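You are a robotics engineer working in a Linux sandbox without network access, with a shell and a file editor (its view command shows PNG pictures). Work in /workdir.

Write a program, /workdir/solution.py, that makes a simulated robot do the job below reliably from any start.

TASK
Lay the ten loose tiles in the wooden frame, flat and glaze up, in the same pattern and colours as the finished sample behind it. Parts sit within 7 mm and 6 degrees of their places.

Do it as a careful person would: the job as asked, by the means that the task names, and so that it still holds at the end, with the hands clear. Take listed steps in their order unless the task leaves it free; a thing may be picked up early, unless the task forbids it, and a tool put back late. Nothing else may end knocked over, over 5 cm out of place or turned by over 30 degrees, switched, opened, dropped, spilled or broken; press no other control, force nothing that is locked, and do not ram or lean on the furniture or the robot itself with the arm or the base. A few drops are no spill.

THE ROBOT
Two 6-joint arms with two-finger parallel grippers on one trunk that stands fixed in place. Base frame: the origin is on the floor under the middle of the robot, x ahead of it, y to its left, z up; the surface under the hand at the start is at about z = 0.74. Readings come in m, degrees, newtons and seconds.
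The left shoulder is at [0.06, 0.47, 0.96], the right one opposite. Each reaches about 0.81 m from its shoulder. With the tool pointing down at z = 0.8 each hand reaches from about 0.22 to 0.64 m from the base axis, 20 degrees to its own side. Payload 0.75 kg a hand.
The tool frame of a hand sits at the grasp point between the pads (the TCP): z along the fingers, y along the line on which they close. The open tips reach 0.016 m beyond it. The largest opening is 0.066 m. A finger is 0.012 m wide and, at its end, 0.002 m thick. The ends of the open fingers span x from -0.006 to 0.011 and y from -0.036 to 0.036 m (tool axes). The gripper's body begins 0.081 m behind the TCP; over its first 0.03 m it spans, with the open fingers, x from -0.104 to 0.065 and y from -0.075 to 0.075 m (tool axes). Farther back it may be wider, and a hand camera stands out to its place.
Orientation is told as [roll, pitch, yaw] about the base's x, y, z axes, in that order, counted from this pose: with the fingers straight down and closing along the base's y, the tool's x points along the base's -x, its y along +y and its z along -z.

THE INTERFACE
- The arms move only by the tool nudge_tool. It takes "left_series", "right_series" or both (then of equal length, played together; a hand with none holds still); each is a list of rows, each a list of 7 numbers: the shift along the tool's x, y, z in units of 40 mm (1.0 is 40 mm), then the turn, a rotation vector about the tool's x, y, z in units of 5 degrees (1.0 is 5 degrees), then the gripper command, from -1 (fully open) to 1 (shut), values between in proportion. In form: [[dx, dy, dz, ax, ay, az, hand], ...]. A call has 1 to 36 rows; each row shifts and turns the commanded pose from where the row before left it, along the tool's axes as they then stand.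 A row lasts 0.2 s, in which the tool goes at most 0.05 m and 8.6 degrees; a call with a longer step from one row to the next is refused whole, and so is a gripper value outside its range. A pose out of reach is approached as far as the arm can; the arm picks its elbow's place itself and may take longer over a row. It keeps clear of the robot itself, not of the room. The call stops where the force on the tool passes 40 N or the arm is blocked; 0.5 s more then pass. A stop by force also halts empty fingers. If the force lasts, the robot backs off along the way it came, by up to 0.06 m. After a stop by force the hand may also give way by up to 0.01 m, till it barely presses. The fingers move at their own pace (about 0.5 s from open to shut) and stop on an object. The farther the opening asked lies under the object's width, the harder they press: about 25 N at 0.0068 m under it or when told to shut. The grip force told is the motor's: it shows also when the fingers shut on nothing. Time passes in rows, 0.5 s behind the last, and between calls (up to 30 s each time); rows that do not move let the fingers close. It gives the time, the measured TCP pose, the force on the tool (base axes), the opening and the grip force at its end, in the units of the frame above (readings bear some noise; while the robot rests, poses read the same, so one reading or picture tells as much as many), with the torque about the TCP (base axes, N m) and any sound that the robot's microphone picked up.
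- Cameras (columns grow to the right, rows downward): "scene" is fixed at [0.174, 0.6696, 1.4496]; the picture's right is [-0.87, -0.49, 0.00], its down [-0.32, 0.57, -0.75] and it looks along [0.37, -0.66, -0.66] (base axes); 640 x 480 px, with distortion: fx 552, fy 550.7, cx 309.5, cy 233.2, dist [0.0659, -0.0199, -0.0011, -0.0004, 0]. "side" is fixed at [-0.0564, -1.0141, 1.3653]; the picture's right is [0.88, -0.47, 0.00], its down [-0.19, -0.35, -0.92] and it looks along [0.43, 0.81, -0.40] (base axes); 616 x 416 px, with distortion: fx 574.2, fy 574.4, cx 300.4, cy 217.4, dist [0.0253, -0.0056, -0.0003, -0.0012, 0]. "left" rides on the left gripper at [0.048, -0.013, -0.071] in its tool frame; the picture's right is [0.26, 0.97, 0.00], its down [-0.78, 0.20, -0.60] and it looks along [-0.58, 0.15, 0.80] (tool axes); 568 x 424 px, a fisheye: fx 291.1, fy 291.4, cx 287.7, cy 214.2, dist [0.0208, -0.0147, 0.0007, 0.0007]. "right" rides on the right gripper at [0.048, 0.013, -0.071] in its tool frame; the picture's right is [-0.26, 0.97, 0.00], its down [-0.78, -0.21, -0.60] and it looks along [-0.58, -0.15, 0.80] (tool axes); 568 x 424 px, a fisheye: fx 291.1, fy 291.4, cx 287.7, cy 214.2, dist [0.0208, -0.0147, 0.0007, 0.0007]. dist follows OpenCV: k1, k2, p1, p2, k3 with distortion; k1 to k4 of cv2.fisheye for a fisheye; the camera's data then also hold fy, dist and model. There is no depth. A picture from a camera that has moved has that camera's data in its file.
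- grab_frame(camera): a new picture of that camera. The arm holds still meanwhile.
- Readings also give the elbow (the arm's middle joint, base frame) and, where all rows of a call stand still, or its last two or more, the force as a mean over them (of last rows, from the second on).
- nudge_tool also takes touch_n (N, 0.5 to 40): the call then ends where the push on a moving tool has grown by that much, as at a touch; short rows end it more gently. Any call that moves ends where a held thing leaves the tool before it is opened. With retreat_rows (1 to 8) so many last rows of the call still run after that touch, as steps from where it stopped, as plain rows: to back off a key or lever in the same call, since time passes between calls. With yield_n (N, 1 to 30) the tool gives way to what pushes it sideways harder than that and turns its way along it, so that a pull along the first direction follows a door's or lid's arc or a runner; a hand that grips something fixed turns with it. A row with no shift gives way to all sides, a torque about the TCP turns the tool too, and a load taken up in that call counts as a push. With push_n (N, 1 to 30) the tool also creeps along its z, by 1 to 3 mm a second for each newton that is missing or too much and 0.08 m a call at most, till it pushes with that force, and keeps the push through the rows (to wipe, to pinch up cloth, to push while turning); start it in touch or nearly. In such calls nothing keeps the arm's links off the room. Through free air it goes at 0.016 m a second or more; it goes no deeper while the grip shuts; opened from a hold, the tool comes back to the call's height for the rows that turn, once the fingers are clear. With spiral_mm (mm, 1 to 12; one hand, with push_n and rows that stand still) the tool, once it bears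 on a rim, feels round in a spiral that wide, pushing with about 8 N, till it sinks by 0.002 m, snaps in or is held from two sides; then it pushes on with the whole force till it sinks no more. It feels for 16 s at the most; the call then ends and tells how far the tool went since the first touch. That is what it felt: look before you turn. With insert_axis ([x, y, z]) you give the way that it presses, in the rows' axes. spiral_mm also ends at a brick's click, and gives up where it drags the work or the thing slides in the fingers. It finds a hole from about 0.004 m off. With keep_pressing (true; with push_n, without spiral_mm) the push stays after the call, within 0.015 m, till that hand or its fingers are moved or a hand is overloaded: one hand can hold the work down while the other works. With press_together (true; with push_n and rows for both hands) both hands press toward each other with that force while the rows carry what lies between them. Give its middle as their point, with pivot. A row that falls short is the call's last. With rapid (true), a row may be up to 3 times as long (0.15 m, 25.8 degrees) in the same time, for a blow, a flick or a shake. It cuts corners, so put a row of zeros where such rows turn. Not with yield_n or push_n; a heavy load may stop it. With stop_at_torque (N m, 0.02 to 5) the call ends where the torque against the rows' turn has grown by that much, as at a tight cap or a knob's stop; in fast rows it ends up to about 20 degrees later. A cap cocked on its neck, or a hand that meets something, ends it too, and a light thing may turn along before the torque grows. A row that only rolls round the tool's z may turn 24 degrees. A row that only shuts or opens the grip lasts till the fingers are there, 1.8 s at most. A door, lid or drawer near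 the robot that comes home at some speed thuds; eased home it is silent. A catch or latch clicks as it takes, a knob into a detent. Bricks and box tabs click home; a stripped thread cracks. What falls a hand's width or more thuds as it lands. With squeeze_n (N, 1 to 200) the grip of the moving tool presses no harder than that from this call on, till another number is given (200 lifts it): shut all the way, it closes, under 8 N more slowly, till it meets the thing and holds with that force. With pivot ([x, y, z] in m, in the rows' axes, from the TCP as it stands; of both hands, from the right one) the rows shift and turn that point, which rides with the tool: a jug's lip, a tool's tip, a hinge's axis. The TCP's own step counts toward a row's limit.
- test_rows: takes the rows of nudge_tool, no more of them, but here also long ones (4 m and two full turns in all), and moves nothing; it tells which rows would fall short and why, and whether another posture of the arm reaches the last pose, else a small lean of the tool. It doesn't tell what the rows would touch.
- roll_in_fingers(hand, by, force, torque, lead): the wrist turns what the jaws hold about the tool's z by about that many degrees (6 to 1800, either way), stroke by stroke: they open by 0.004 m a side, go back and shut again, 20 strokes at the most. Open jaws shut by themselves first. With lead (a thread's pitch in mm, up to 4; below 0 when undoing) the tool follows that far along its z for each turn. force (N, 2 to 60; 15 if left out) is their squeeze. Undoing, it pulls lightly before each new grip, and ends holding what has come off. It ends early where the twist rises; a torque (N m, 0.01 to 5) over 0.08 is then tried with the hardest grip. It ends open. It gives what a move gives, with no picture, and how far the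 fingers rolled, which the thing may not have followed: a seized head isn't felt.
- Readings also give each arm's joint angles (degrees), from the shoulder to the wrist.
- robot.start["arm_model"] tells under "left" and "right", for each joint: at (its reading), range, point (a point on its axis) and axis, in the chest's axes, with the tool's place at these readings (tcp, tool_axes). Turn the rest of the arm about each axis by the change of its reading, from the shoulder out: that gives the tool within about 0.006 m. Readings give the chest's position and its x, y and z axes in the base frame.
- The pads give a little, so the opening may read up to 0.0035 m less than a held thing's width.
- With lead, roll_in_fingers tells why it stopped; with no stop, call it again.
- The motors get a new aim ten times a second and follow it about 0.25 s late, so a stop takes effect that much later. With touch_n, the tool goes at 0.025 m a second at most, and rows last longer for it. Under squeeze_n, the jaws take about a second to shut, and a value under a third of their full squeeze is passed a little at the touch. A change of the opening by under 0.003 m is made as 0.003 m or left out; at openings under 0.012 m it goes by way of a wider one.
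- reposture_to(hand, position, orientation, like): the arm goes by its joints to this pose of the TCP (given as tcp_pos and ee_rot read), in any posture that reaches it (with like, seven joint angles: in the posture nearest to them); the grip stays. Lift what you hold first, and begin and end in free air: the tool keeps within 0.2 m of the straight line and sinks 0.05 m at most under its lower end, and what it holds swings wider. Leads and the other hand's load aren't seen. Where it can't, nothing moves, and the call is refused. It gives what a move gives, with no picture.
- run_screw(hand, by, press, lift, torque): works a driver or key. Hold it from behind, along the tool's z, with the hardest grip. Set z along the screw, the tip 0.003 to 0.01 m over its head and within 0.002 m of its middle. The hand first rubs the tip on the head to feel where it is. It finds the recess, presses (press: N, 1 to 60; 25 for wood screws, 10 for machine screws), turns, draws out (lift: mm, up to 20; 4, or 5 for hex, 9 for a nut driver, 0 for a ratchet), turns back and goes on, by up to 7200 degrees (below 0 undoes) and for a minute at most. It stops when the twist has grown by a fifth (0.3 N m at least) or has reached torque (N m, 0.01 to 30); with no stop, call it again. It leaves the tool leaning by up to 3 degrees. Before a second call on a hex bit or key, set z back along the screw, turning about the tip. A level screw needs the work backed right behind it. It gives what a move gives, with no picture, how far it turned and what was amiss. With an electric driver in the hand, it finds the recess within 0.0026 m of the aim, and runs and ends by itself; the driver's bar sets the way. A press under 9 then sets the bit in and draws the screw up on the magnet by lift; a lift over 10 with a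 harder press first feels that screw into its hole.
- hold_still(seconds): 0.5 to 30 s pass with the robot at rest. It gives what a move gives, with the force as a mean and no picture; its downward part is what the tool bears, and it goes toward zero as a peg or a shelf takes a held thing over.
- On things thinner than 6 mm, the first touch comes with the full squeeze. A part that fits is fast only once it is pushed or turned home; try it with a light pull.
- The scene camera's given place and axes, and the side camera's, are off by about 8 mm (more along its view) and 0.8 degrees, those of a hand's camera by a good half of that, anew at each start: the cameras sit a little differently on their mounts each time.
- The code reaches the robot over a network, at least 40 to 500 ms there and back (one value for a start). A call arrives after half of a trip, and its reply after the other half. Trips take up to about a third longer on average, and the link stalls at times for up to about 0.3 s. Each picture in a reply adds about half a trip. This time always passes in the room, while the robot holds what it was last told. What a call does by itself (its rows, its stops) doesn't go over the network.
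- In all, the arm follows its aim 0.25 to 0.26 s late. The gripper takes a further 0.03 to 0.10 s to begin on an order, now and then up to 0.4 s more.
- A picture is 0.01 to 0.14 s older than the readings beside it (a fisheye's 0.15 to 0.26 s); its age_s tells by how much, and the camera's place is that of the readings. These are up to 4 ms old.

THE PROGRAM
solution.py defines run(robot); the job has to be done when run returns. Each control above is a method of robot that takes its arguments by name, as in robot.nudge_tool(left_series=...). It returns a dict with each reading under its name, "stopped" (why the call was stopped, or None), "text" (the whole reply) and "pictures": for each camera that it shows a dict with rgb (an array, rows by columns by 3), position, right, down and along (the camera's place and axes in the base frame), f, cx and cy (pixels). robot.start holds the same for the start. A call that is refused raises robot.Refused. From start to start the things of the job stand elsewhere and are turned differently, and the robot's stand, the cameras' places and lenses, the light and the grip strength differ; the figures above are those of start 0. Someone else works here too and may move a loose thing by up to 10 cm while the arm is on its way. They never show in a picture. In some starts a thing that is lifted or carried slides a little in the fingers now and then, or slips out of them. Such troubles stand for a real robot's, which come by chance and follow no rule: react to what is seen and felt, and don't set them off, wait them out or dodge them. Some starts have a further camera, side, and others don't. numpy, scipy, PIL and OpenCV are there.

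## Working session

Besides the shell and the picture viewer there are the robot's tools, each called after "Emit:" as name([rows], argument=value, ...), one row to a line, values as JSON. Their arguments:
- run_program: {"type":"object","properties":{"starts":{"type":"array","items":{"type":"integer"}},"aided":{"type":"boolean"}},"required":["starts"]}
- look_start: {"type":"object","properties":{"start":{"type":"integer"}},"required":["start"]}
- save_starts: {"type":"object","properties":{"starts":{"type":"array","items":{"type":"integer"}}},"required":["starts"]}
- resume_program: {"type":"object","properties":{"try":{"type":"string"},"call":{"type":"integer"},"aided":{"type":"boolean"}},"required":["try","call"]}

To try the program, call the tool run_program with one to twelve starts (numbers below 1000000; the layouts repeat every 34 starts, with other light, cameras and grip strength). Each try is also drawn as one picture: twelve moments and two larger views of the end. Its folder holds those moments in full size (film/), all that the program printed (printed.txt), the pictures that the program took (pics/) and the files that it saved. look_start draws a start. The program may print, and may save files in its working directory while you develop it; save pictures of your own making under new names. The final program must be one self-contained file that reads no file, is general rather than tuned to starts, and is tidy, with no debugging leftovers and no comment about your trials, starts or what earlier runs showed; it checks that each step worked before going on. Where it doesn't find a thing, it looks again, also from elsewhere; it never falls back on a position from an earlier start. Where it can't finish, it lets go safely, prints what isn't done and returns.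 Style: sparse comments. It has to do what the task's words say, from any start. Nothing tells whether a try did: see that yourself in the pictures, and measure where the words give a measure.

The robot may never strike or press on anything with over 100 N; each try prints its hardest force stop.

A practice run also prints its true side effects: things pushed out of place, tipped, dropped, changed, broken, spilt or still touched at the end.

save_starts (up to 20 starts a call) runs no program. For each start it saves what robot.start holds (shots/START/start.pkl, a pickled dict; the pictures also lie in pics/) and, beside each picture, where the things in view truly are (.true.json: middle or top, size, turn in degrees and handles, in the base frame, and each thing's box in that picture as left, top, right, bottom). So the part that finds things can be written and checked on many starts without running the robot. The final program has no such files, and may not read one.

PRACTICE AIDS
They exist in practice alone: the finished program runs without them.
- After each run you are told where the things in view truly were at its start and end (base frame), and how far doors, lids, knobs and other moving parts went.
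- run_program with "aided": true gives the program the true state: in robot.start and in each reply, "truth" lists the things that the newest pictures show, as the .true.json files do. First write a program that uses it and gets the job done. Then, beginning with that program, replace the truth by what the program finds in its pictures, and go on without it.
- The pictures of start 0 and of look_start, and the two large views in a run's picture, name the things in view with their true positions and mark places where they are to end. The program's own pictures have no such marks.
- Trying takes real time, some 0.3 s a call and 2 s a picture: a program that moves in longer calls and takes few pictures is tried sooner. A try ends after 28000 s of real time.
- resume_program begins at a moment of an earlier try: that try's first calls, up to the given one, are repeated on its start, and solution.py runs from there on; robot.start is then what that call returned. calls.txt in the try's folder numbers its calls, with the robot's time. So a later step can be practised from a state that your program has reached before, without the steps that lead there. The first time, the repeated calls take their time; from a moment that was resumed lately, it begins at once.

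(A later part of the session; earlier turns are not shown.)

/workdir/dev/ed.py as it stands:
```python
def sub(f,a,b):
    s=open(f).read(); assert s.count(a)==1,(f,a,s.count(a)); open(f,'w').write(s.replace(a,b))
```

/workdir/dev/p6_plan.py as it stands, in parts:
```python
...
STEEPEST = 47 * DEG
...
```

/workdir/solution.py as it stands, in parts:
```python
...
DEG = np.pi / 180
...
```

```bash
cd /workdir/dev; cat p6_plan.py
```

```text
Grasp = collections.namedtuple("Grasp", "cost arm tile point axes opening")
Push = collections.namedtuple("Push", "cost arm tile contact normal way end axes standoff")
Landing = collections.namedtuple("Landing", "cost place R lined")

ROOM = 0.0019
PACK = 0.0024
ABREAST = 0.04
STEEPEST = 47 * DEG
SLACK = 0.003
MARGINS = (0.003, 0.0015, 0.0)


@functools.cache
def shoves(cells):
    """Straight pushes with one point, in a tile's axes: contacts, normals, ways, and the tile's pose after each mm."""
    half = Tile(np.zeros(3), 0, "white", cells).half
    rays = []
    for k, slant in itertools.product(range(4), np.arange(-20, 21, 10) * DEG):
        normal, along = heading(k * np.pi / 2), heading((k + 1) * np.pi / 2)
        n = int((np.abs(along) @ half - 0.0065) / 0.003)
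        rays += [(along * 0.003 * i - normal * half, normal, heading(k * np.pi / 2 + slant)) for i in range(-n, n + 1)]
    contacts, normals, ways = map(np.array, zip(*rays))
    gyration = 0.5 * half @ half
    shift, spin, poses = np.zeros_like(ways), np.zeros(len(ways)), []
    for _ in range(23):
        lever, normal = (np.einsum("nij,nj->ni", about_z(spin), v) for v in (contacts, normals))
        inertia = gyration + (lever ** 2).sum(1)
        step = (gyration * ways + lever * (lever * ways).sum(1)[:, None]) / inertia[:, None]
        shift, spin = shift + 0.001 * step, spin + 0.001 * np.cross(lever, ways)[:, 2] / inertia
        poses.append(np.c_[shift, spin, (step * normal).sum(1) > np.cos(30 * DEG) * np.linalg.norm(step, axis=1)])
    poses = np.stack(poses, 1)
    return contacts, normals, ways, poses[..., :3], poses[..., 3], np.logical_and.accumulate(poses[..., 4] > 0, axis=1)


def nose(R, depth, normal):
    """Where the shut fingers meet a tile's side, level from TIP, with TIP that deep under the tile's top."""
    points = hand_points(0) @ R.T
    low = points[points[:, 2] < max(depth - 0.0005, 0.001)]
    return low[low @ normal > (low @ normal).max() - 0.0007].mean(0) * LEVEL


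def far_grip(tile):
    """How far behind its middle a tile may be gripped."""
    return 0.034 if tile.cells == 2 else 0.011


def push_cost(short):
    return np.minimum(short / 0.003, 1 + short / 0.02)


def cheapest(options, surcharge):
    """The option that costs least with its surcharge, which is reckoned only as needed; None if there is none."""
    best, least = None, np.inf
    for option in sorted(options, key=lambda option: option.cost):
        if option.cost < least and (cost := option.cost + surcharge(option)) < least:
            best, least = option._replace(cost=cost), cost
    return best


class Planner:
    """Chooses grasps, places to let go and pushes, within the arms' reach and clear of other things."""

    def __init__(self, world, arms, slots):
        self.world, self.arms, self.slots, self.arm = world, arms, slots, None
        self.rng = np.random.default_rng(0)
        self.assign()

    def shortfall(self, arm, slot):
        """How far short of its slot this arm would have to let a tile go."""
        frame, shorts = self.world.frame, np.arange(0, 0.3, 0.002)
        best = shorts[-1]
        for azimuth in frame.yaw + slot.yaw + np.arange(0, 6, slot.cells * np.pi / 2):
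            tips = frame.place(slot.middle - np.outer(shorts, [1, 0, 0])) - heading(azimuth) * far_grip(slot)
            best = shorts[arm.spare(tips, leaning(azimuth, STEEPEST)) > SLACK].min(initial=best)
        return best

    def assign(self):
        """Give each slot a tile, and order the slots so that the arm nearest the hardest one packs away from itself."""
        tiles, frame = self.world.tiles, self.world.frame
        nearest = [np.argmin([np.linalg.norm(arm.shoulder - tile.p) for arm in self.arms]) for tile in tiles]
        short = np.array([[self.shortfall(arm, slot) for arm in self.arms] for slot in self.slots])
        other = np.array([[100 * (slot.cells != tile.cells) + 10 * (slot.colour != tile.colour)
                           + 0.05 * np.linalg.norm(frame.place(slot.middle) - tile.p) ** 2 for tile in tiles] for slot in self.slots])
        for i, j in zip(*linear_sum_assignment(short[:, nearest] + other)):
            self.slots[i].tile = tiles[j]
        waiting, self.slots = [self.slots[i] for i in np.argsort(-short.min(1), kind="stable")], []
        self.packing = np.array([[1, 0, 0], [0, -1 if waiting[0].middle[1] > 0 else 1, 0]])
        while waiting:
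            self.slots.append(next(slot for slot in waiting
                                   if not any(slot.borders(other, way) for other in waiting for way in self.packing)))
            waiting.remove(self.slots[-1])

    def rooms(self, slot, place):
        """Places round this one for a slot's tile, and how far it stays from each nearby wall there."""
        frame, steps = self.world.frame, np.arange(-0.008, 0.0081, 0.0005)
        places = place + np.c_[grid(steps, steps), np.zeros(len(steps) ** 2)] @ frame.R.T
        rims = places[:, None] + slot.tile.rim @ about_z(frame.yaw + slot.yaw).T - UP * 0.003
        walls = self.world.walls(slot.tile, FLOOR_Z)
        return places, gaps(rims, [box for box, gap in zip(walls, gaps(rims[len(rims) // 2], walls)) if gap.min() < 0.014]).min(-1)

    def berth(self, slot):
        """The place to lower a slot's tile into that best keeps off its neighbours, and the room left there."""
        middle = self.world.frame.place(slot.middle)
        places, room = self.rooms(slot, middle)
        best = ((np.exp(-room / 0.00055) + 0.3 * np.exp(-room / 0.002)).sum(0) + 1200 * ((places - middle) ** 2).sum(1)).argmin()
        return places[best], room[:, best].min(initial=0.01)

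    def home(self, slot):
        """A slot's middle, packed toward the tiles laid before so as to leave room for those to come."""
        ways = [way for way in self.packing if any(slot.borders(other, -way) for other in self.slots)]
        return self.world.frame.place(slot.middle + sum(way * min(self.play(slot, way) - 0.001, PACK) for way in ways))

    def snug(self, arm, slot, landing, hold):
        """The landing after sliding the lowered tile toward its home, as far as room and reach allow."""
        frame, home = self.world.frame, self.home(slot)
        if not landing.lined or np.linalg.norm(home - landing.place) > ABREAST:
            return landing
        places, room = self.rooms(slot, landing.place)
        short = np.abs((places - home) @ frame.R).sum(1) + 0.3 * np.linalg.norm(places - landing.place, axis=1)
        short += 3 * np.maximum(0.0004 - room, 0).sum(0) + (arm.spare(places - landing.R @ hold[0] + UP * 0.005, landing.R) < 0.001)
        return landing._replace(place=places[short.argmin()])

    def lack(self, arm, tile, places, yaws):
        """How much reach and finger room this arm lacks to grasp a tile that lies flat at these poses."""
        boxes, best = self.world.walls(tile, BOARD_Z), np.full(len(places), np.inf)
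        for way in np.arange(0, 6, tile.period):
            spins = about_z(yaws + way)
            tips, R = places - spins[:, :, 0] * far_grip(tile), spins @ leaning(0, STEEPEST)
            lack = np.maximum(SLACK + 0.005 - arm.spare(tips, R), 0)
            near = lack < 0.02
            room = clearance(tips[near, None] + hand_points(0.061, 0.005) @ R[near].transpose(0, 2, 1), boxes)
            lack[near] += 3 * np.maximum(0.004 - room, 0)
            best = np.minimum(best, lack + 0.03 * ~near)
        return best

    def spots(self, slot):
        """Where a slot's tile may be let go, with the cost of finishing from there: in its slot, short of it, or for the other arm."""
        world, frame, tile = self.world, self.world.frame, slot.tile
        (berth, room), shorts = self.berth(slot), np.arange(0, 0.16, 0.002)
        line, yaw = berth - np.outer(shorts, frame.R[:, 0]), frame.yaw + slot.yaw
        free = clearance(line[:, None] + tile.rim @ about_z(yaw).T, world.walls(tile, FLOOR_Z)) > min(room, 0.0015) - 0.0012
        free = np.logical_and.accumulate(free | (shorts == 0))
        places, yaws, costs, lined = line[free], np.full(free.sum(), yaw), push_cost(shorts[free]), free.sum()
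        aside = grid(np.arange(-0.09, 0.07, 0.02), np.arange(-0.33, 0.34, 0.02))
        aside = frame.place(np.c_[aside, np.zeros(len(aside))])
        aside[:, 2] = world.level(aside) + THICK / 2
        for yaw, level in itertools.product(frame.yaw + np.arange(0, tile.period, np.pi / 2), (BOARD_Z, FLOOR_Z)):
            rims = aside[:, None] + tile.rim @ about_z(yaw).T
            free = (world.level(rims) == level).all(1) & (clearance(rims, world.walls(tile, level)) > 0.004)
            free &= gaps(rims - UP * 0.02, world.walls(tile, level)[1:]).min(axis=(0, 2)) > 0.012
            places, yaws, costs = np.r_[places, aside[free]], np.r_[yaws, [yaw] * free.sum()], np.r_[costs, [12] * free.sum()]
        for arm in self.arms:
            onward = 2.6 + push_cost(self.shortfall(arm, slot)) + np.linalg.norm(places - berth, axis=1)
            better = np.flatnonzero(onward < costs)
            if len(better):
                better = better[self.lack(arm, tile, places[better], yaws[better]) == 0]
                costs[better] = onward[better]
        return places, yaws, costs, lined

    def landing(self, arm, tile, hold, spots, now, slack):
        """The best of the spots that the arm reaches with the tile held so, turning little from the tool axes now."""
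        places, yaws, costs, lined = spots
        options = []
        for way in np.arange(0, 6, tile.period):
            R = about_z(yaws + way) @ hold[1].T
            spare = arm.spare(places - R @ hold[0] + UP * 0.005, R)
            swing = np.arccos(np.clip(((R * now).sum((1, 2)) - 1) / 2, -1, 1))
            cost = costs + 0.1 * swing + 0.5 * np.clip(1 - spare / 0.025, 0, 1) + np.where(spare < slack, np.inf, 0)
            options.append(Landing(cost.min(), places[cost.argmin()], R[cost.argmin()], cost.argmin() < lined))
        return min(options, key=lambda option: option.cost)

    def grasps(self, tile, margin):
        boxes = self.world.boxes(tile)
        backs = np.array([0, 0.4, 0.7, 1] if tile.cells == 2 else [0, 0.5, 1]) * far_grip(tile)
        backs = backs if tile.flat else np.r_[backs, -backs[1:], 1.3 * backs[-1]]
        for arm, way, lean, back in itertools.product(self.arms, np.arange(0, 6, tile.period), np.linspace(23 * DEG, STEEPEST, 5), backs):
            point, axes = UP * max(0.003 - margin, 0) * 0.7 - heading(way) * back, leaning(way, lean)
            tip, R = tile.place(point), tile.R @ axes
            spare = arm.spare(tip, R)
            if spare < SLACK:
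                continue
            rooms = clearance(tip + np.array([hand_points(o) for o in (WIDTH, 0.057, 0.061, OPEN)]) @ R.T, boxes)
            room, opening = max((min(room, rooms[0], (o - WIDTH) / 2, 0.004), o) for room, o in zip(rooms[1:], (0.057, 0.061, OPEN)))
            if room >= margin:
                cost = (0.2 * ((lean - 32 * DEG) / (15 * DEG)) ** 2 + 0.3 * (back / far_grip(tile)) ** 2 + 300 * (0.004 - room)
                        + 0.3 * max(1 - spare / 0.025, 0) + 10 * (OPEN - opening))
                yield Grasp(cost, arm, tile, point, axes, opening)

    def transfer(self, slot, margin):
        """The grasp from which the tile gets into its slot most easily."""
        tile, spots = slot.tile, self.spots(slot)

        def landing(grasp):
            return self.landing(grasp.arm, tile, (-grasp.point @ grasp.axes, grasp.axes.T), spots, tile.R @ grasp.axes, SLACK)

        def strain(grasp):
            _, place, R, _ = landing(grasp)
            return (grasp.arm.strain(tile.place(grasp.point), tile.R @ grasp.axes)
                    + grasp.arm.strain(place + R @ (grasp.point @ grasp.axes) + UP * 0.005, R))

        return cheapest([grasp._replace(cost=grasp.cost + landing(grasp).cost + self.jitter(slot))
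                         for grasp in self.grasps(tile, margin)], strain)

    def jitter(self, slot):
        """Varies the choice once a slot has taken many tries."""
        return 0.1 * max(slot.tries - 4, 0) * self.rng.random()

    def stance(self, tile, contact, normal, way, length, margin):
        """The best way for shut fingers to make this push, given in the tile's axes, or None."""
        boxes, options = self.world.boxes(tile), []
        depth = 0.0026 + 0.7 * margin
        touch = tile.place(contact + UP * THICK / 2) - UP * depth
        normal, direction = heading(bearing(tile.R @ normal)), heading(bearing(tile.R @ way))
        for arm, swing, lean in itertools.product(self.arms, np.arange(-75, 76, 25) * DEG, np.array([5, 15, 26, 37, 47, 54]) * DEG):
            R = leaning(bearing(touch - arm.shoulder) + swing, lean)
            if arm.spare(touch + direction * length, R) < SLACK - 0.012:
                continue
            shallow, ahead, deep = (nose(R, depth + d, normal) for d in (-0.0015, 0, 0.0015))
            track = touch - ahead + np.outer([-0.007, -0.004, -0.002, length / 2, length], direction)
            spare = arm.spare(track, R).min()
            if spare < SLACK:
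                continue
            rooms = clearance(track[:, None] + hand_points(0) @ R.T, boxes)
            room, standoff = max((min(rooms[i:].min(), standoff, 0.004), standoff) for i, standoff in enumerate((0.007, 0.004, 0.002)))
            if room >= margin:
                cost = (80 * np.linalg.norm(deep - shallow) + 300 * (0.004 - room) + 0.4 * max(1 - spare / 0.04, 0) + 0.4 * (lean > STEEPEST)
                        + (0.2 * np.linalg.norm(turn_of(R @ arm.pose()[1].T)) if arm is self.arm else 0.5 + 0.1 * abs(swing)))
                end = self.world.frame.local(touch + direction * length)
                options.append(Push(cost, arm, tile, tile.local(touch), normal @ tile.R, direction @ tile.R, end, R, standoff))
        return cheapest(options, lambda push: push.arm.strain(touch, push.axes))

    def shove(self, tile, error, margin, care=1.0):
        """The push that most lessens error(places, yaws) without running the tile into anything; less care lets it rub along."""
        contacts, normals, ways, shifts, spins, sticks = shoves(tile.cells)
        now = error(tile.p[None], np.array([tile.yaw]))[0]
        steps = np.array([1, 2, 3, 4, 5, 7, 9, 11, 13, 16, 19, 22])
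        places, yaws = tile.place(shifts[:, steps]), tile.yaw + spins[:, steps]
        walls, outline = self.world.walls(tile, tile.p[2] - THICK / 2), tile.rim[::5] - UP * 0.02
        walls = [box for box, gap in zip(walls, gaps(tile.place(tile.rim), walls)) if gap.min() < 0.04]
        room = clearance(places.reshape(-1, 1, 3) + outline @ about_z(yaws.ravel()).transpose(0, 2, 1), walls).reshape(yaws.shape)
        squeeze = np.maximum.accumulate(np.maximum(min(clearance(tile.place(outline), walls), 0) - room, 0), axis=1)
        cost = error(places.reshape(-1, 3), yaws.ravel()).reshape(yaws.shape) + 2 * care * squeeze + 0.00002 * steps
        cost = np.where(sticks[:, steps] & (squeeze < 0.0025), cost, np.inf) + 0.01 * (1 - (ways * normals).sum(1))[:, None]
        refused = []
        for i, j in zip(*np.unravel_index(np.argsort(cost, axis=None), cost.shape)):
            if cost[i, j] > now - care * min(0.25 * now, 0.004) or len(refused) > 30:
                return None
            length = 0.001 * (steps[j] + 1)
            if not any(np.linalg.norm(contacts[i] - contact) < 0.007 and length > 0.6 * other for contact, other in refused):
                push = self.stance(tile, contacts[i], normals[i], ways[i], length, margin)
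                if push:
                    return push
                refused.append((contacts[i], length))
        return None

    def play(self, slot, way):
        """How far a slot's tile can go that way before its row is packed against the rail."""
        beyond = [self.play(other, way) + PITCH - WIDTH for other in self.slots if slot.borders(other, way)]
        return min(beyond, default=FRAME_IN - (CELLS * PITCH - PITCH + WIDTH) / 2)

    def widen(self, slot, berth, margin):
        """A push that moves a laid neighbour out of a slot that is too tight."""
        frame, options = self.world.frame, []
        middle = frame.local(berth)
        for axis in (0, 1):
            faces, found = [FRAME_IN - sign * middle[axis] for sign in (1, -1)], []
            for sign, other in itertools.product((1, -1), self.slots):
                way = sign * np.eye(3)[axis]
                if other.done and slot.borders(other, way):
                    rim = frame.local(other.tile.place(other.tile.rim))
                    face = ((rim - middle) @ way)[np.abs(rim - middle)[:, 1 - axis] < slot.half[1 - axis] + 0.002].min(initial=1)
                    gain = (other.middle - middle) @ way - other.half[axis] + min(self.play(other, way), 0.004) - face
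                    faces.append(face)
                    found += [(gain, other.tile, way)] * (slot.widened.count(other.tile) < 2)
            lack = ROOM + slot.half[axis] - min(faces)
            options += [(min(gain, 2 * lack + 0.002), tile, way) for gain, tile, way in found if lack > 0]
        for gain, tile, way in sorted(options, key=lambda option: -option[0]):
            if gain < 0.0012:
                break
            normal = np.round(way @ frame.R.T @ tile.R)
            across = np.cross(UP, normal)
            within = np.abs(np.cross(UP, way)) @ slot.half
            for edge in (0.011, 0.018, 0.025):
                aside = np.clip(0, *(tile.local(berth) @ across + np.array([edge - within, within - edge])))
                push = self.stance(tile, across * aside - normal * tile.half, normal, normal, gain + 0.0005, margin)
                if push:
                    slot.widened.append(tile)
                    return push
        return None

    def downhill(self, tile, goal, extra, margin):
        """A push on the raised side of a propped tile, on to the goal and that much farther, as far as there is room."""
        normals = [heading(k * np.pi / 2) for k in range(4)]
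        normals.sort(key=lambda normal: tile.R[2] @ (normal * tile.half) - 0.5 * np.clip(tile.local(goal) @ normal, -0.01, 0.01))
        for normal in normals[:2]:
            way, front = heading(bearing(tile.R @ normal)), tile.rim[tile.rim @ normal > (tile.rim @ normal).max() - 1e-6]
            runs = np.linspace(0, np.clip((goal - tile.p) @ way, 0, 0.02) + extra, 20)
            room = clearance(tile.place(front) - UP * 0.02 + runs[:, None, None] * way, self.world.walls(tile, self.world.level(tile.p)))
            length = runs[np.logical_and.accumulate(room > min(room[0], 0) - 0.004)][-1]
            push = self.stance(tile, -normal * tile.half, normal, normal, length, margin)
            if push:
                return push
        return None

    def progress(self, slot, margin):
        """The grasp or push that brings a slot's tile nearer to its place, or None."""
        frame, tile = self.world.frame, slot.tile
        (berth, room), (off, turned) = self.berth(slot), self.world.misfit(slot)
        goal, care = self.home(slot) if off < ABREAST else berth, 1.0 if margin else 0.3

        def error(places, yaws):
            spin = np.abs(wrap(yaws - frame.yaw - slot.yaw, tile.period))
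            return np.abs((places - goal) @ frame.R[:, :2]).sum(1) + 0.8 * care * spin * np.linalg.norm(tile.half)

        if room < ROOM and off > 0.02 and len(slot.widened) < 5 and (push := self.widen(slot, berth, margin)):
            return push
        if not tile.flat and off < 0.018 and turned < 15 * DEG and slot.tries % 5:
            if push := self.downhill(tile, berth, 0.003 + turned * tile.half[0], margin):
                return push
        grasp = self.transfer(slot, margin)
        if tile.flat and tile.carrier is frame:
            cost = push_cost(error(tile.p[None], np.array([tile.yaw]))[0])
            if (grasp is None or cost < 2 + grasp.cost - self.jitter(slot)) and (push := self.shove(tile, error, margin, care)):
                return push
        return grasp

    def dislodge(self, slot, margin):
        """A push that makes a tile easier to grasp, or None; near its slot only one that makes it easy."""
        def lack(places, yaws):
            least = np.min([self.lack(arm, tile, places, yaws) for arm in self.arms], axis=0)
            return least if self.world.misfit(slot)[0] > ABREAST else 0.02 * (least > 0)

        tile = slot.tile
        return self.shove(tile, lack, margin) if tile.flat else self.downhill(tile, tile.p, 0.015, margin)

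    def next_move(self, slot):
        """The move with the most room for the fingers; None if there is none, or no easy one for a tile that is nearly in place."""
        if self.world.seated(slot, *LOOSE):
            return self.progress(slot, MARGINS[0])
        options = list(itertools.product((self.progress, self.dislodge), MARGINS))
        if slot.tries % 6 == 0:
            options.sort(key=lambda option: -option[1])
        return next(filter(None, (move(slot, margin) for move, margin in options)), None)
```

```bash
cd /workdir/dev; cat p3_arm.py; cat build.sh
```

```text
class Friction:
    """Per joint, the reading minus the command: a usual part, a part of this posture, and one by direction."""

    DRIFT = np.array([0.05, 0.2, 0.2, 0.1, 0.1, 0.1]) * DEG
    NOISE = np.array([0.03, 0.05, 0.08, 0.45, 0.45, 0.45]) * DEG

    def __init__(self):
        self.parts = np.array([[0, 1.3, 0, 0, 0, 0], np.zeros(6), [-0.13, -0.9, -0.33, -0.25, -0.2, -0.2]]).T * DEG
        doubt = np.array([[0.05, 0.3, 0.2, 0.1, 0.1, 0.1], self.DRIFT / DEG, [0.04, 0.15, 0.1, 0.1, 0.1, 0.1]]).T * DEG
        self.doubt = doubt[:, :, None] ** 2 * np.eye(3)

    def lag(self, way, load):
        return (self.terms(way, load) * self.parts).sum(1)

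    @staticmethod
    def terms(way, load):
        scale = np.array([1, load, 1, 1, 1, 1])
        return np.c_[scale, np.ones(6), way * scale]

    def travel(self, angle):
        keep = np.exp(-(angle + 0.3 * DEG) / (15 * DEG))
        self.parts[:, 1] *= keep
        self.doubt = self.doubt * np.outer([1, keep, 1], [1, keep, 1])
        self.doubt[:, 1, 1] += (1 - keep ** 2) * self.DRIFT ** 2

    def learn(self, way, load, lag, moved):
        h = self.terms(way, load)
        pull = (self.doubt @ h[..., None])[..., 0]
        gain = pull / ((pull * h).sum(1) + self.NOISE ** 2)[:, None] * moved[:, None]
        self.parts += gain * np.clip(lag - self.lag(way, load), -DEG, DEG)[:, None]
        self.doubt -= gain[:, :, None] * pull[:, None]


class Arm:
    """One arm: its joint model, what the pictures have shown about that model's errors, and its moves."""

    # Joint offsets, camera mount shift and turn, shift of the arm's base, shift of the tool that the joints make up.
    DOUBT = np.r_[np.array([1.5, 1, 1, 4, 3, 4]) * DEG, [0.005] * 3, [0.5 * DEG] * 3, 0.014, 0.014, 0.004, [0.002] * 3]
    PLAY = np.r_[np.array([0.06, 0.06, 0.06, 0.15, 0.15, 0.15]) * DEG, np.zeros(12)]
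    MARGIN = np.array([5, 0.7, 14, 5, 5, 5]) * DEG
    GIVE, STRAIGHT = 0.15 * DEG, 14 * DEG

    def __init__(self, robot, name):
        self.robot, self.name = robot, name
        model = robot.start["arm_model"][name]
        self.joints = [i for i, (low, high) in enumerate(model["range"]) if high > low]
        axes, chest = np.array(robot.start["chest axes"]).T, np.array(robot.start["chest position"])
        self.zero = np.array(model["at"])[self.joints] * DEG
        self.low, self.high = np.array(model["range"])[self.joints].T * DEG + [self.MARGIN, -self.MARGIN]
        self.pivots = np.array(model["point"])[self.joints] @ axes.T + chest
        self.axes = np.array(model["axis"])[self.joints] @ axes.T
        self.axes /= np.linalg.norm(self.axes, axis=1)[:, None]
        self.home = (axes @ model["tcp"] + chest, Rotation.from_matrix(axes @ np.array(model["tool_axes"]).T).as_matrix())
        self.shoulder = self.pivots[1]
        self.side = np.sign(self.shoulder[1])
        self.hand = np.linalg.norm(self.home[0] - self.pivots[4])
        self.upper, self.fore = np.linalg.norm(np.diff(self.pivots[[1, 2, 4]], axis=0), axis=1)
        elbow = self.forward(self.high)[3][2] - self.shoulder
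        self.droop = np.arccos(elbow[2] / self.upper)
        self.error, self.origin, root = np.zeros(18), np.zeros(3), np.diag(self.DOUBT)
        # The errors turn the hand by degrees, yet hardly shift fingertips that point down ahead of the shoulder.
        ahead = self.postures(self.shoulder + [0.45, 0, -0.17], TOOL_DOWN)[0]
        root[15:] -= self.slope(ahead)[:3] @ root[:6]
        self.doubt = root @ root.T
        self.friction, self.grip, self.way, self.adrift = Friction(), OPEN, np.ones(6), True
        self.read(robot.start)
        self.command, self.aim = self.q, self.forward(self.q)[:2]
        view = View(robot.start["pictures"][name])
        self.mount = (self.aim[1].T @ (view.p - self.aim[0]), self.aim[1].T @ view.R)

    def forward(self, q):
        R, t, axes, pivots = np.eye(3), np.zeros(3), [], []
        for axis, pivot, angle in zip(self.axes, self.pivots, q - self.zero):
            axes.append(R @ axis)
            pivots.append(R @ pivot + t)
            Q = turn(axis * angle)
            t, R = t + R @ (pivot - Q @ pivot), R @ Q
        return R @ self.home[0] + t, R @ self.home[1], np.array(axes), np.array(pivots)

    def slope(self, q):
        p, _, axes, pivots = self.forward(q)
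        return np.vstack([np.cross(axes, p - pivots).T, axes.T])

    def pose(self, q=None, error=None):
        """True place of TIP, true tool axes, and their Jacobian."""
        q, error = self.q if q is None else q, self.error if error is None else error
        J = self.slope(q)
        p, R, axes, pivots = self.forward(q + error[:6] + np.linalg.solve(J.T @ J + 1e-4 * np.eye(6), error[15:] @ J[:3]))
        p = p + R @ TIP
        return p + error[12:15], R, np.vstack([np.cross(axes, p - pivots).T, axes.T])

    @property
    def shift(self):
        return self.error[12:15] + self.error[15:]

    @property
    def tip(self):
        return self.pose()[0]

    def camera(self, error=None):
        error = self.error if error is None else error
        p, R, _ = self.pose(error=error)
        return p + R @ (self.mount[0] + error[6:9] - TIP), R @ turn(error[9:12]) @ self.mount[1]

    def camera_slope(self):
        p, R = self.camera()
        moved = [self.camera(self.error + 1e-5 * d) for d in np.eye(18)]
        return np.array([np.r_[a - p, turn_of(B @ R.T)] for a, B in moved]).T * 1e5

    def sight(self, view):
        """Put a view at the camera's modelled pose; gives the root of that pose's covariance."""
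        (p, R, _), (view.p, view.R) = self.pose(), self.camera()
        view.mask_hand(p + np.outer(np.linspace(-0.3, 0.3, 61), R[:, 1]))
        return np.c_[self.camera_slope() @ np.linalg.cholesky(self.doubt), full_root(0.0003, 0.08 * DEG)]

    def learn(self, moved, narrow=None):
        """Take over how far a picture moved the view that sight gave."""
        root = np.linalg.cholesky(self.doubt)
        self.error = self.error + root @ moved[:18]
        if narrow is not None:
            self.doubt = root @ narrow[:18] @ narrow[:18].T @ root.T

    def learn_tip(self, seen):
        """Fit the camera's mount to where it sees TIP, given in the camera's axes."""
        arm = turn(self.error[9:12]) @ self.mount[1] @ seen
        slope = np.c_[np.zeros((3, 6)), np.eye(3), np.cross(np.eye(3), arm).T, np.zeros((3, 6))]
        gain = self.doubt @ slope.T @ np.linalg.inv(slope @ self.doubt @ slope.T + np.eye(3) * 0.0004 ** 2)
        self.error = self.error + gain @ (TIP - self.mount[0] - self.error[6:9] - arm)
        self.doubt = self.doubt - gain @ slope @ self.doubt

    def read(self, state):
        """Take the joint readings, refined by the TCP's, which are rounded apart from them."""
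        self.state, self.gap = state, state[self.name + "_finger_gap"]
        q = np.array(state[self.name + "_joint angles"])[self.joints] * DEG
        R = Rotation.from_euler("xyz", state[self.name + "_ee_rot"], degrees=True).as_matrix() @ TOOL_DOWN
        p, Q, axes, pivots = self.forward(q)
        J = np.vstack([6 * np.cross(axes, p - pivots).T, axes.T])
        miss = np.r_[6 * (state[self.name + "_tcp_pos"] - p), turn_of(R @ Q.T)]
        self.q = q + np.linalg.solve(J.T @ J + np.eye(6), J.T @ miss)

    def spare(self, tip, R):
        """How much reach is left at this pose, as read and in truth; low down, the shoulder's limit cuts it short."""
        wrist, left = tip - R @ (TIP + UP * self.hand) - self.shoulder, np.inf
        for shift, droop in ((self.shift, self.droop + self.error[1]), (self.origin, self.droop + DEG)):
            out, up = np.linalg.norm(wrist[..., :2] - shift[:2], axis=-1), wrist[..., 2] - shift[2]
            tilt = np.minimum(np.arctan2(out, up), droop)
            left = np.minimum(left, self.fore - np.hypot(out - self.upper * np.sin(tilt), up - self.upper * np.cos(tilt)))
        return left

    def find_origin(self, spot):
        """Place the robot's base among the things seen; the readings are truest of fingertips that point down."""
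        q = self.approach(spot, TOOL_DOWN, self.q, list(range(6)))
        self.origin = (self.pose(q)[0] - self.pose(q, 0 * self.error)[0]) * LEVEL

    def approach(self, tip, R, q, free):
        """Set the free joints, within their limits, for the tip's place first and the tool's turn second."""
        weight = np.array([1.0] * 3 + [0.02 if len(free) > 3 else 0] * 3)
        for _ in range(40):
            p, Q, J = self.pose(q)
            miss, joints = np.r_[tip - p, turn_of(R @ Q.T)] * weight, free
            for _ in range(2):
                A, step = J[:, joints] * weight[:, None], np.zeros(6)
                step[joints] = np.linalg.solve(A.T @ A + 1e-8 * np.eye(len(joints)), A.T @ miss)
                joints = [j for j in joints if not (q[j] <= self.low[j] and step[j] < 0 or q[j] >= self.high[j] and step[j] > 0)]
            q = np.clip(q + step * min(1, 0.4 / (np.abs(step).max() + 1e-12)), self.low, self.high)
            if np.abs(step).max() < 1e-4:
                break
        return q

    def postures(self, tip, R):
        """The joint readings, for either bend of the wrist, that truly give this pose."""
        wrist = tip - R @ (TIP + UP * self.hand) - self.shoulder - self.shift
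        q = np.array([-self.side * bearing(wrist), 35 * DEG, 80 * DEG, 0, 0, 0]) - self.error[:6]
        for _ in range(12):
            _, _, axes, pivots = self.forward(q + self.error[:6])
            J = np.cross(axes[:3], pivots[4] - pivots[:3]).T
            step = np.linalg.solve(J.T @ J + 1e-7 * np.eye(3), J.T @ (wrist + self.shoulder - pivots[4]))
            q[:3] += step * min(1, 0.5 / (np.abs(step).max() + 1e-12))
            q[2] = max(q[2], self.low[2])
        _, Q, axes, _ = self.forward(q + self.error[:6])
        side = np.cross(axes[3], axes[4])
        basis = np.array([axes[3], axes[4], side]).T
        M = basis.T @ R @ Q.T @ basis
        found = []
        for sign in (1, -1):
            bend = [np.arctan2(sign * M[1, 0], -sign * M[2, 0]), sign * np.arccos(np.clip(M[0, 0], -1, 1)),
                    np.arctan2(sign * M[0, 1], sign * M[0, 2])]
            goal = self.approach(tip, R, wrap(q + np.r_[0, 0, 0, bend]), list(range(6)))
            p, Q1, _ = self.pose(goal)
            if np.linalg.norm(p - tip) < 0.001 and np.linalg.norm(turn_of(Q1 @ R.T)) < 2 * DEG:
                found.append(goal)
        return found

    def strain(self, tip, R):
        """The cost of a pose: endless out of reach, and raised where the wrist is nearly straight and so hard to steer."""
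        return max((0.7 * max(1 - abs(q[4]) / self.STRAIGHT, 0) for q in self.postures(tip, R)), default=np.inf)

    def route(self, tip, R, start, step=0.025):
        """Joint targets that take the tip along a straight line while the tool turns as evenly as it can to R."""
        p, R0, _ = self.pose(start)
        swing, options = turn_of(R @ R0.T), []
        for goal in self.postures(tip, R):
            n = int(max(np.linalg.norm(tip - p) / step, np.abs(goal - start).max() / (8 * DEG))) + 1
            path, q, worst = [], start, 0
            for s in np.arange(1, n) / n:
                Q = turn(swing * s) @ R0
                q = self.approach(p + (tip - p) * s, Q, np.r_[q[:3], start[3] + (goal[3] - start[3]) * s, q[4:]], [0, 1, 2, 4, 5])
                worst = max(worst, np.linalg.norm(turn_of(self.pose(q)[1] @ Q.T)))
                path.append(q)
            if np.abs(q - goal).max() > 40 * DEG:
                path = [self.approach(p + (tip - p) * s, R, start + (goal - start) * s, [0, 1, 2]) for s in np.arange(1, n) / n]
                worst += 60 * DEG
            options.append((worst + 0.03 * np.abs(goal - start).max() + 0.3 * max(abs(goal[3]) - 100 * DEG, 0), path + [goal]))
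        if not options:
            raise Upset("out of reach")
        return min(options, key=lambda option: option[0])[1]

    def line(self, tip, step=0.006):
        """Joint targets for a short straight move with the wrist at rest, as its joints stick and slip."""
        p, R, _ = self.pose()
        n = int(np.linalg.norm(tip - p) / step) + 1
        return [self.approach(p + (tip - p) * k / n, R, self.q, [0, 1, 2]) for k in range(1, n + 1)]

    def send(self, commands):
        """Play joint commands as rows of tool steps, splitting any that are too long."""
        squeeze = float(np.clip(1 - 2 * self.grip / OPEN, -1, 1))
        rows = []
        for command in commands:
            (p, R), (p1, R1) = self.aim, self.forward(command)[:2]
            spin = turn_of(R.T @ R1)
            n = int(max(np.linalg.norm(p1 - p) / 0.045, np.linalg.norm(spin) / (8 * DEG))) + 1
            for _ in range(n):
                rows.append([*map(float, np.r_[R.T @ (p1 - p) / 0.04, spin / (5 * DEG)] / n), squeeze])
                R = R @ turn(spin / n)
            self.command, self.aim = command, (p1, R1)
        for first in range(0, len(rows), 36):
            self.read(self.robot.nudge_tool(**{self.name + "_series": rows[first:first + 36]}))
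            if self.state["stopped"] or "out of reach" in self.state["text"]:
                self.command, self.aim, self.adrift = self.q, self.forward(self.q)[:2], True
                raise Upset(self.state["stopped"] or "the arm fell short")

    def anchor(self):
        """At the start and after a stop the commanded pose is unknown; a move to the present pose makes it known again."""
        pose = [self.state[self.name + key] for key in ("_tcp_pos", "_ee_rot", "_joint angles")]
        self.adrift = False
        self.read(self.robot.reposture_to(hand=self.name, position=pose[0], orientation=pose[1], like=pose[2]))
        self.command, self.aim = self.q, self.forward(self.q)[:2]

    def load(self, q):
        return np.linalg.norm((self.forward(q)[3][4] - self.shoulder)[:2]) / 0.55

    def trail(self):
        """How far the joints trail their commands; the stiff first one by no more than its friction, so that no push builds up."""
        lag = self.q - self.command
        lag[0] = np.clip(lag[0], self.friction.lag(1, 1)[0] - self.GIVE, self.friction.lag(-1, 1)[0] + self.GIVE)
        return lag

    def follow(self, path, free=True):
        """Run through joint targets, leading each joint by its friction, and learn that friction in free air."""
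        travel = np.abs(path - self.q).max(0)
        self.friction.travel(travel[:3].max())
        self.doubt = self.doubt + np.diag(self.PLAY ** 2) * min(1, 0.1 + travel.max() / (20 * DEG))
        commands, before, lag, moved = [], self.q, self.trail(), np.zeros(6, bool)
        goes_on = travel < (0 if free else 1.5 * DEG)
        for q in path:
            moves = np.abs(q - before) > 0.03 * DEG
            goes_on &= ~moves | (np.sign(q - before) == self.way)
            self.way, moved = np.where(moves, np.sign(q - before), self.way), moved | moves
            lag = np.where(moves & ~goes_on, self.friction.lag(self.way, self.load(q)), lag)
            commands.append(q - lag)
            before = np.where(moves, q, before)
        self.send(commands + commands[-1:])
        if abs(self.q[4]) < self.STRAIGHT and travel[3:].max() > DEG:
            self.read(self.robot.hold_still(seconds=5))  # a straight wrist is slow to come to rest
        if free:
            self.friction.learn(self.way, self.load(self.q), self.q - self.command, moved)

    def fingers(self, opening):
        """Ease off whatever the hand presses on, then open or shut it."""
        if np.abs(self.q - self.command - self.trail()).max() > 0.1 * DEG:
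            self.send([self.q - self.trail()])
        self.grip = opening
        self.send([self.command])
#!/bin/bash
cd /workdir/dev; python3 - "$@" <<'PY'
import sys
open('/workdir/solution.py','w').write('\n\n\n'.join(open(f).read().strip('\n') for f in sys.argv[1:])+'\n')
PY
```

```bash
cd /workdir/dev; mkdir -p old/v29; cp p?_*.py old/v29/; cat > tmp_e.py <<'EOF'
from ed import sub
sub('p3_arm.py', 'as read and in truth;', 'as read and as seen;')
sub('p6_plan.py', '''                cost = (80 * np.linalg.norm(deep - shallow) + 300 * (0.004 - room) + 0.4 * max(1 - spare / 0.04, 0) + 0.4 * (lean > STEEPEST)
                        + (0.2''', '''                cost = (80 * np.linalg.norm(deep - shallow) + 300 * (0.004 - room)
                        + 0.4 * max(1 - spare / 0.04, 0) + 0.4 * (lean > STEEPEST)
                        + (0.2''')
sub('p6_plan.py', '''        for arm, way, lean, back in itertools.product(self.arms, np.arange(0, 6, tile.period), np.linspace(23 * DEG, STEEPEST, 5), backs):
''', '''        leans = np.linspace(23 * DEG, STEEPEST, 5)
        for arm, way, lean, back in itertools.product(self.arms, np.arange(0, 6, tile.period), leans, backs):
''')
EOF
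python3 tmp_e.py; ./b.sh; wc -l ../solution.py; grep -n "truth\|open(\|pickle\|print" ../solution.py
```

```text
1922 ../solution.py
1915:        print("All tiles are laid.")
1918:        print("Stopped, as %s. Not laid: %s." % (trouble, "; ".join(left) or "none"))
1922:        print("The hand could not be taken away.")
```

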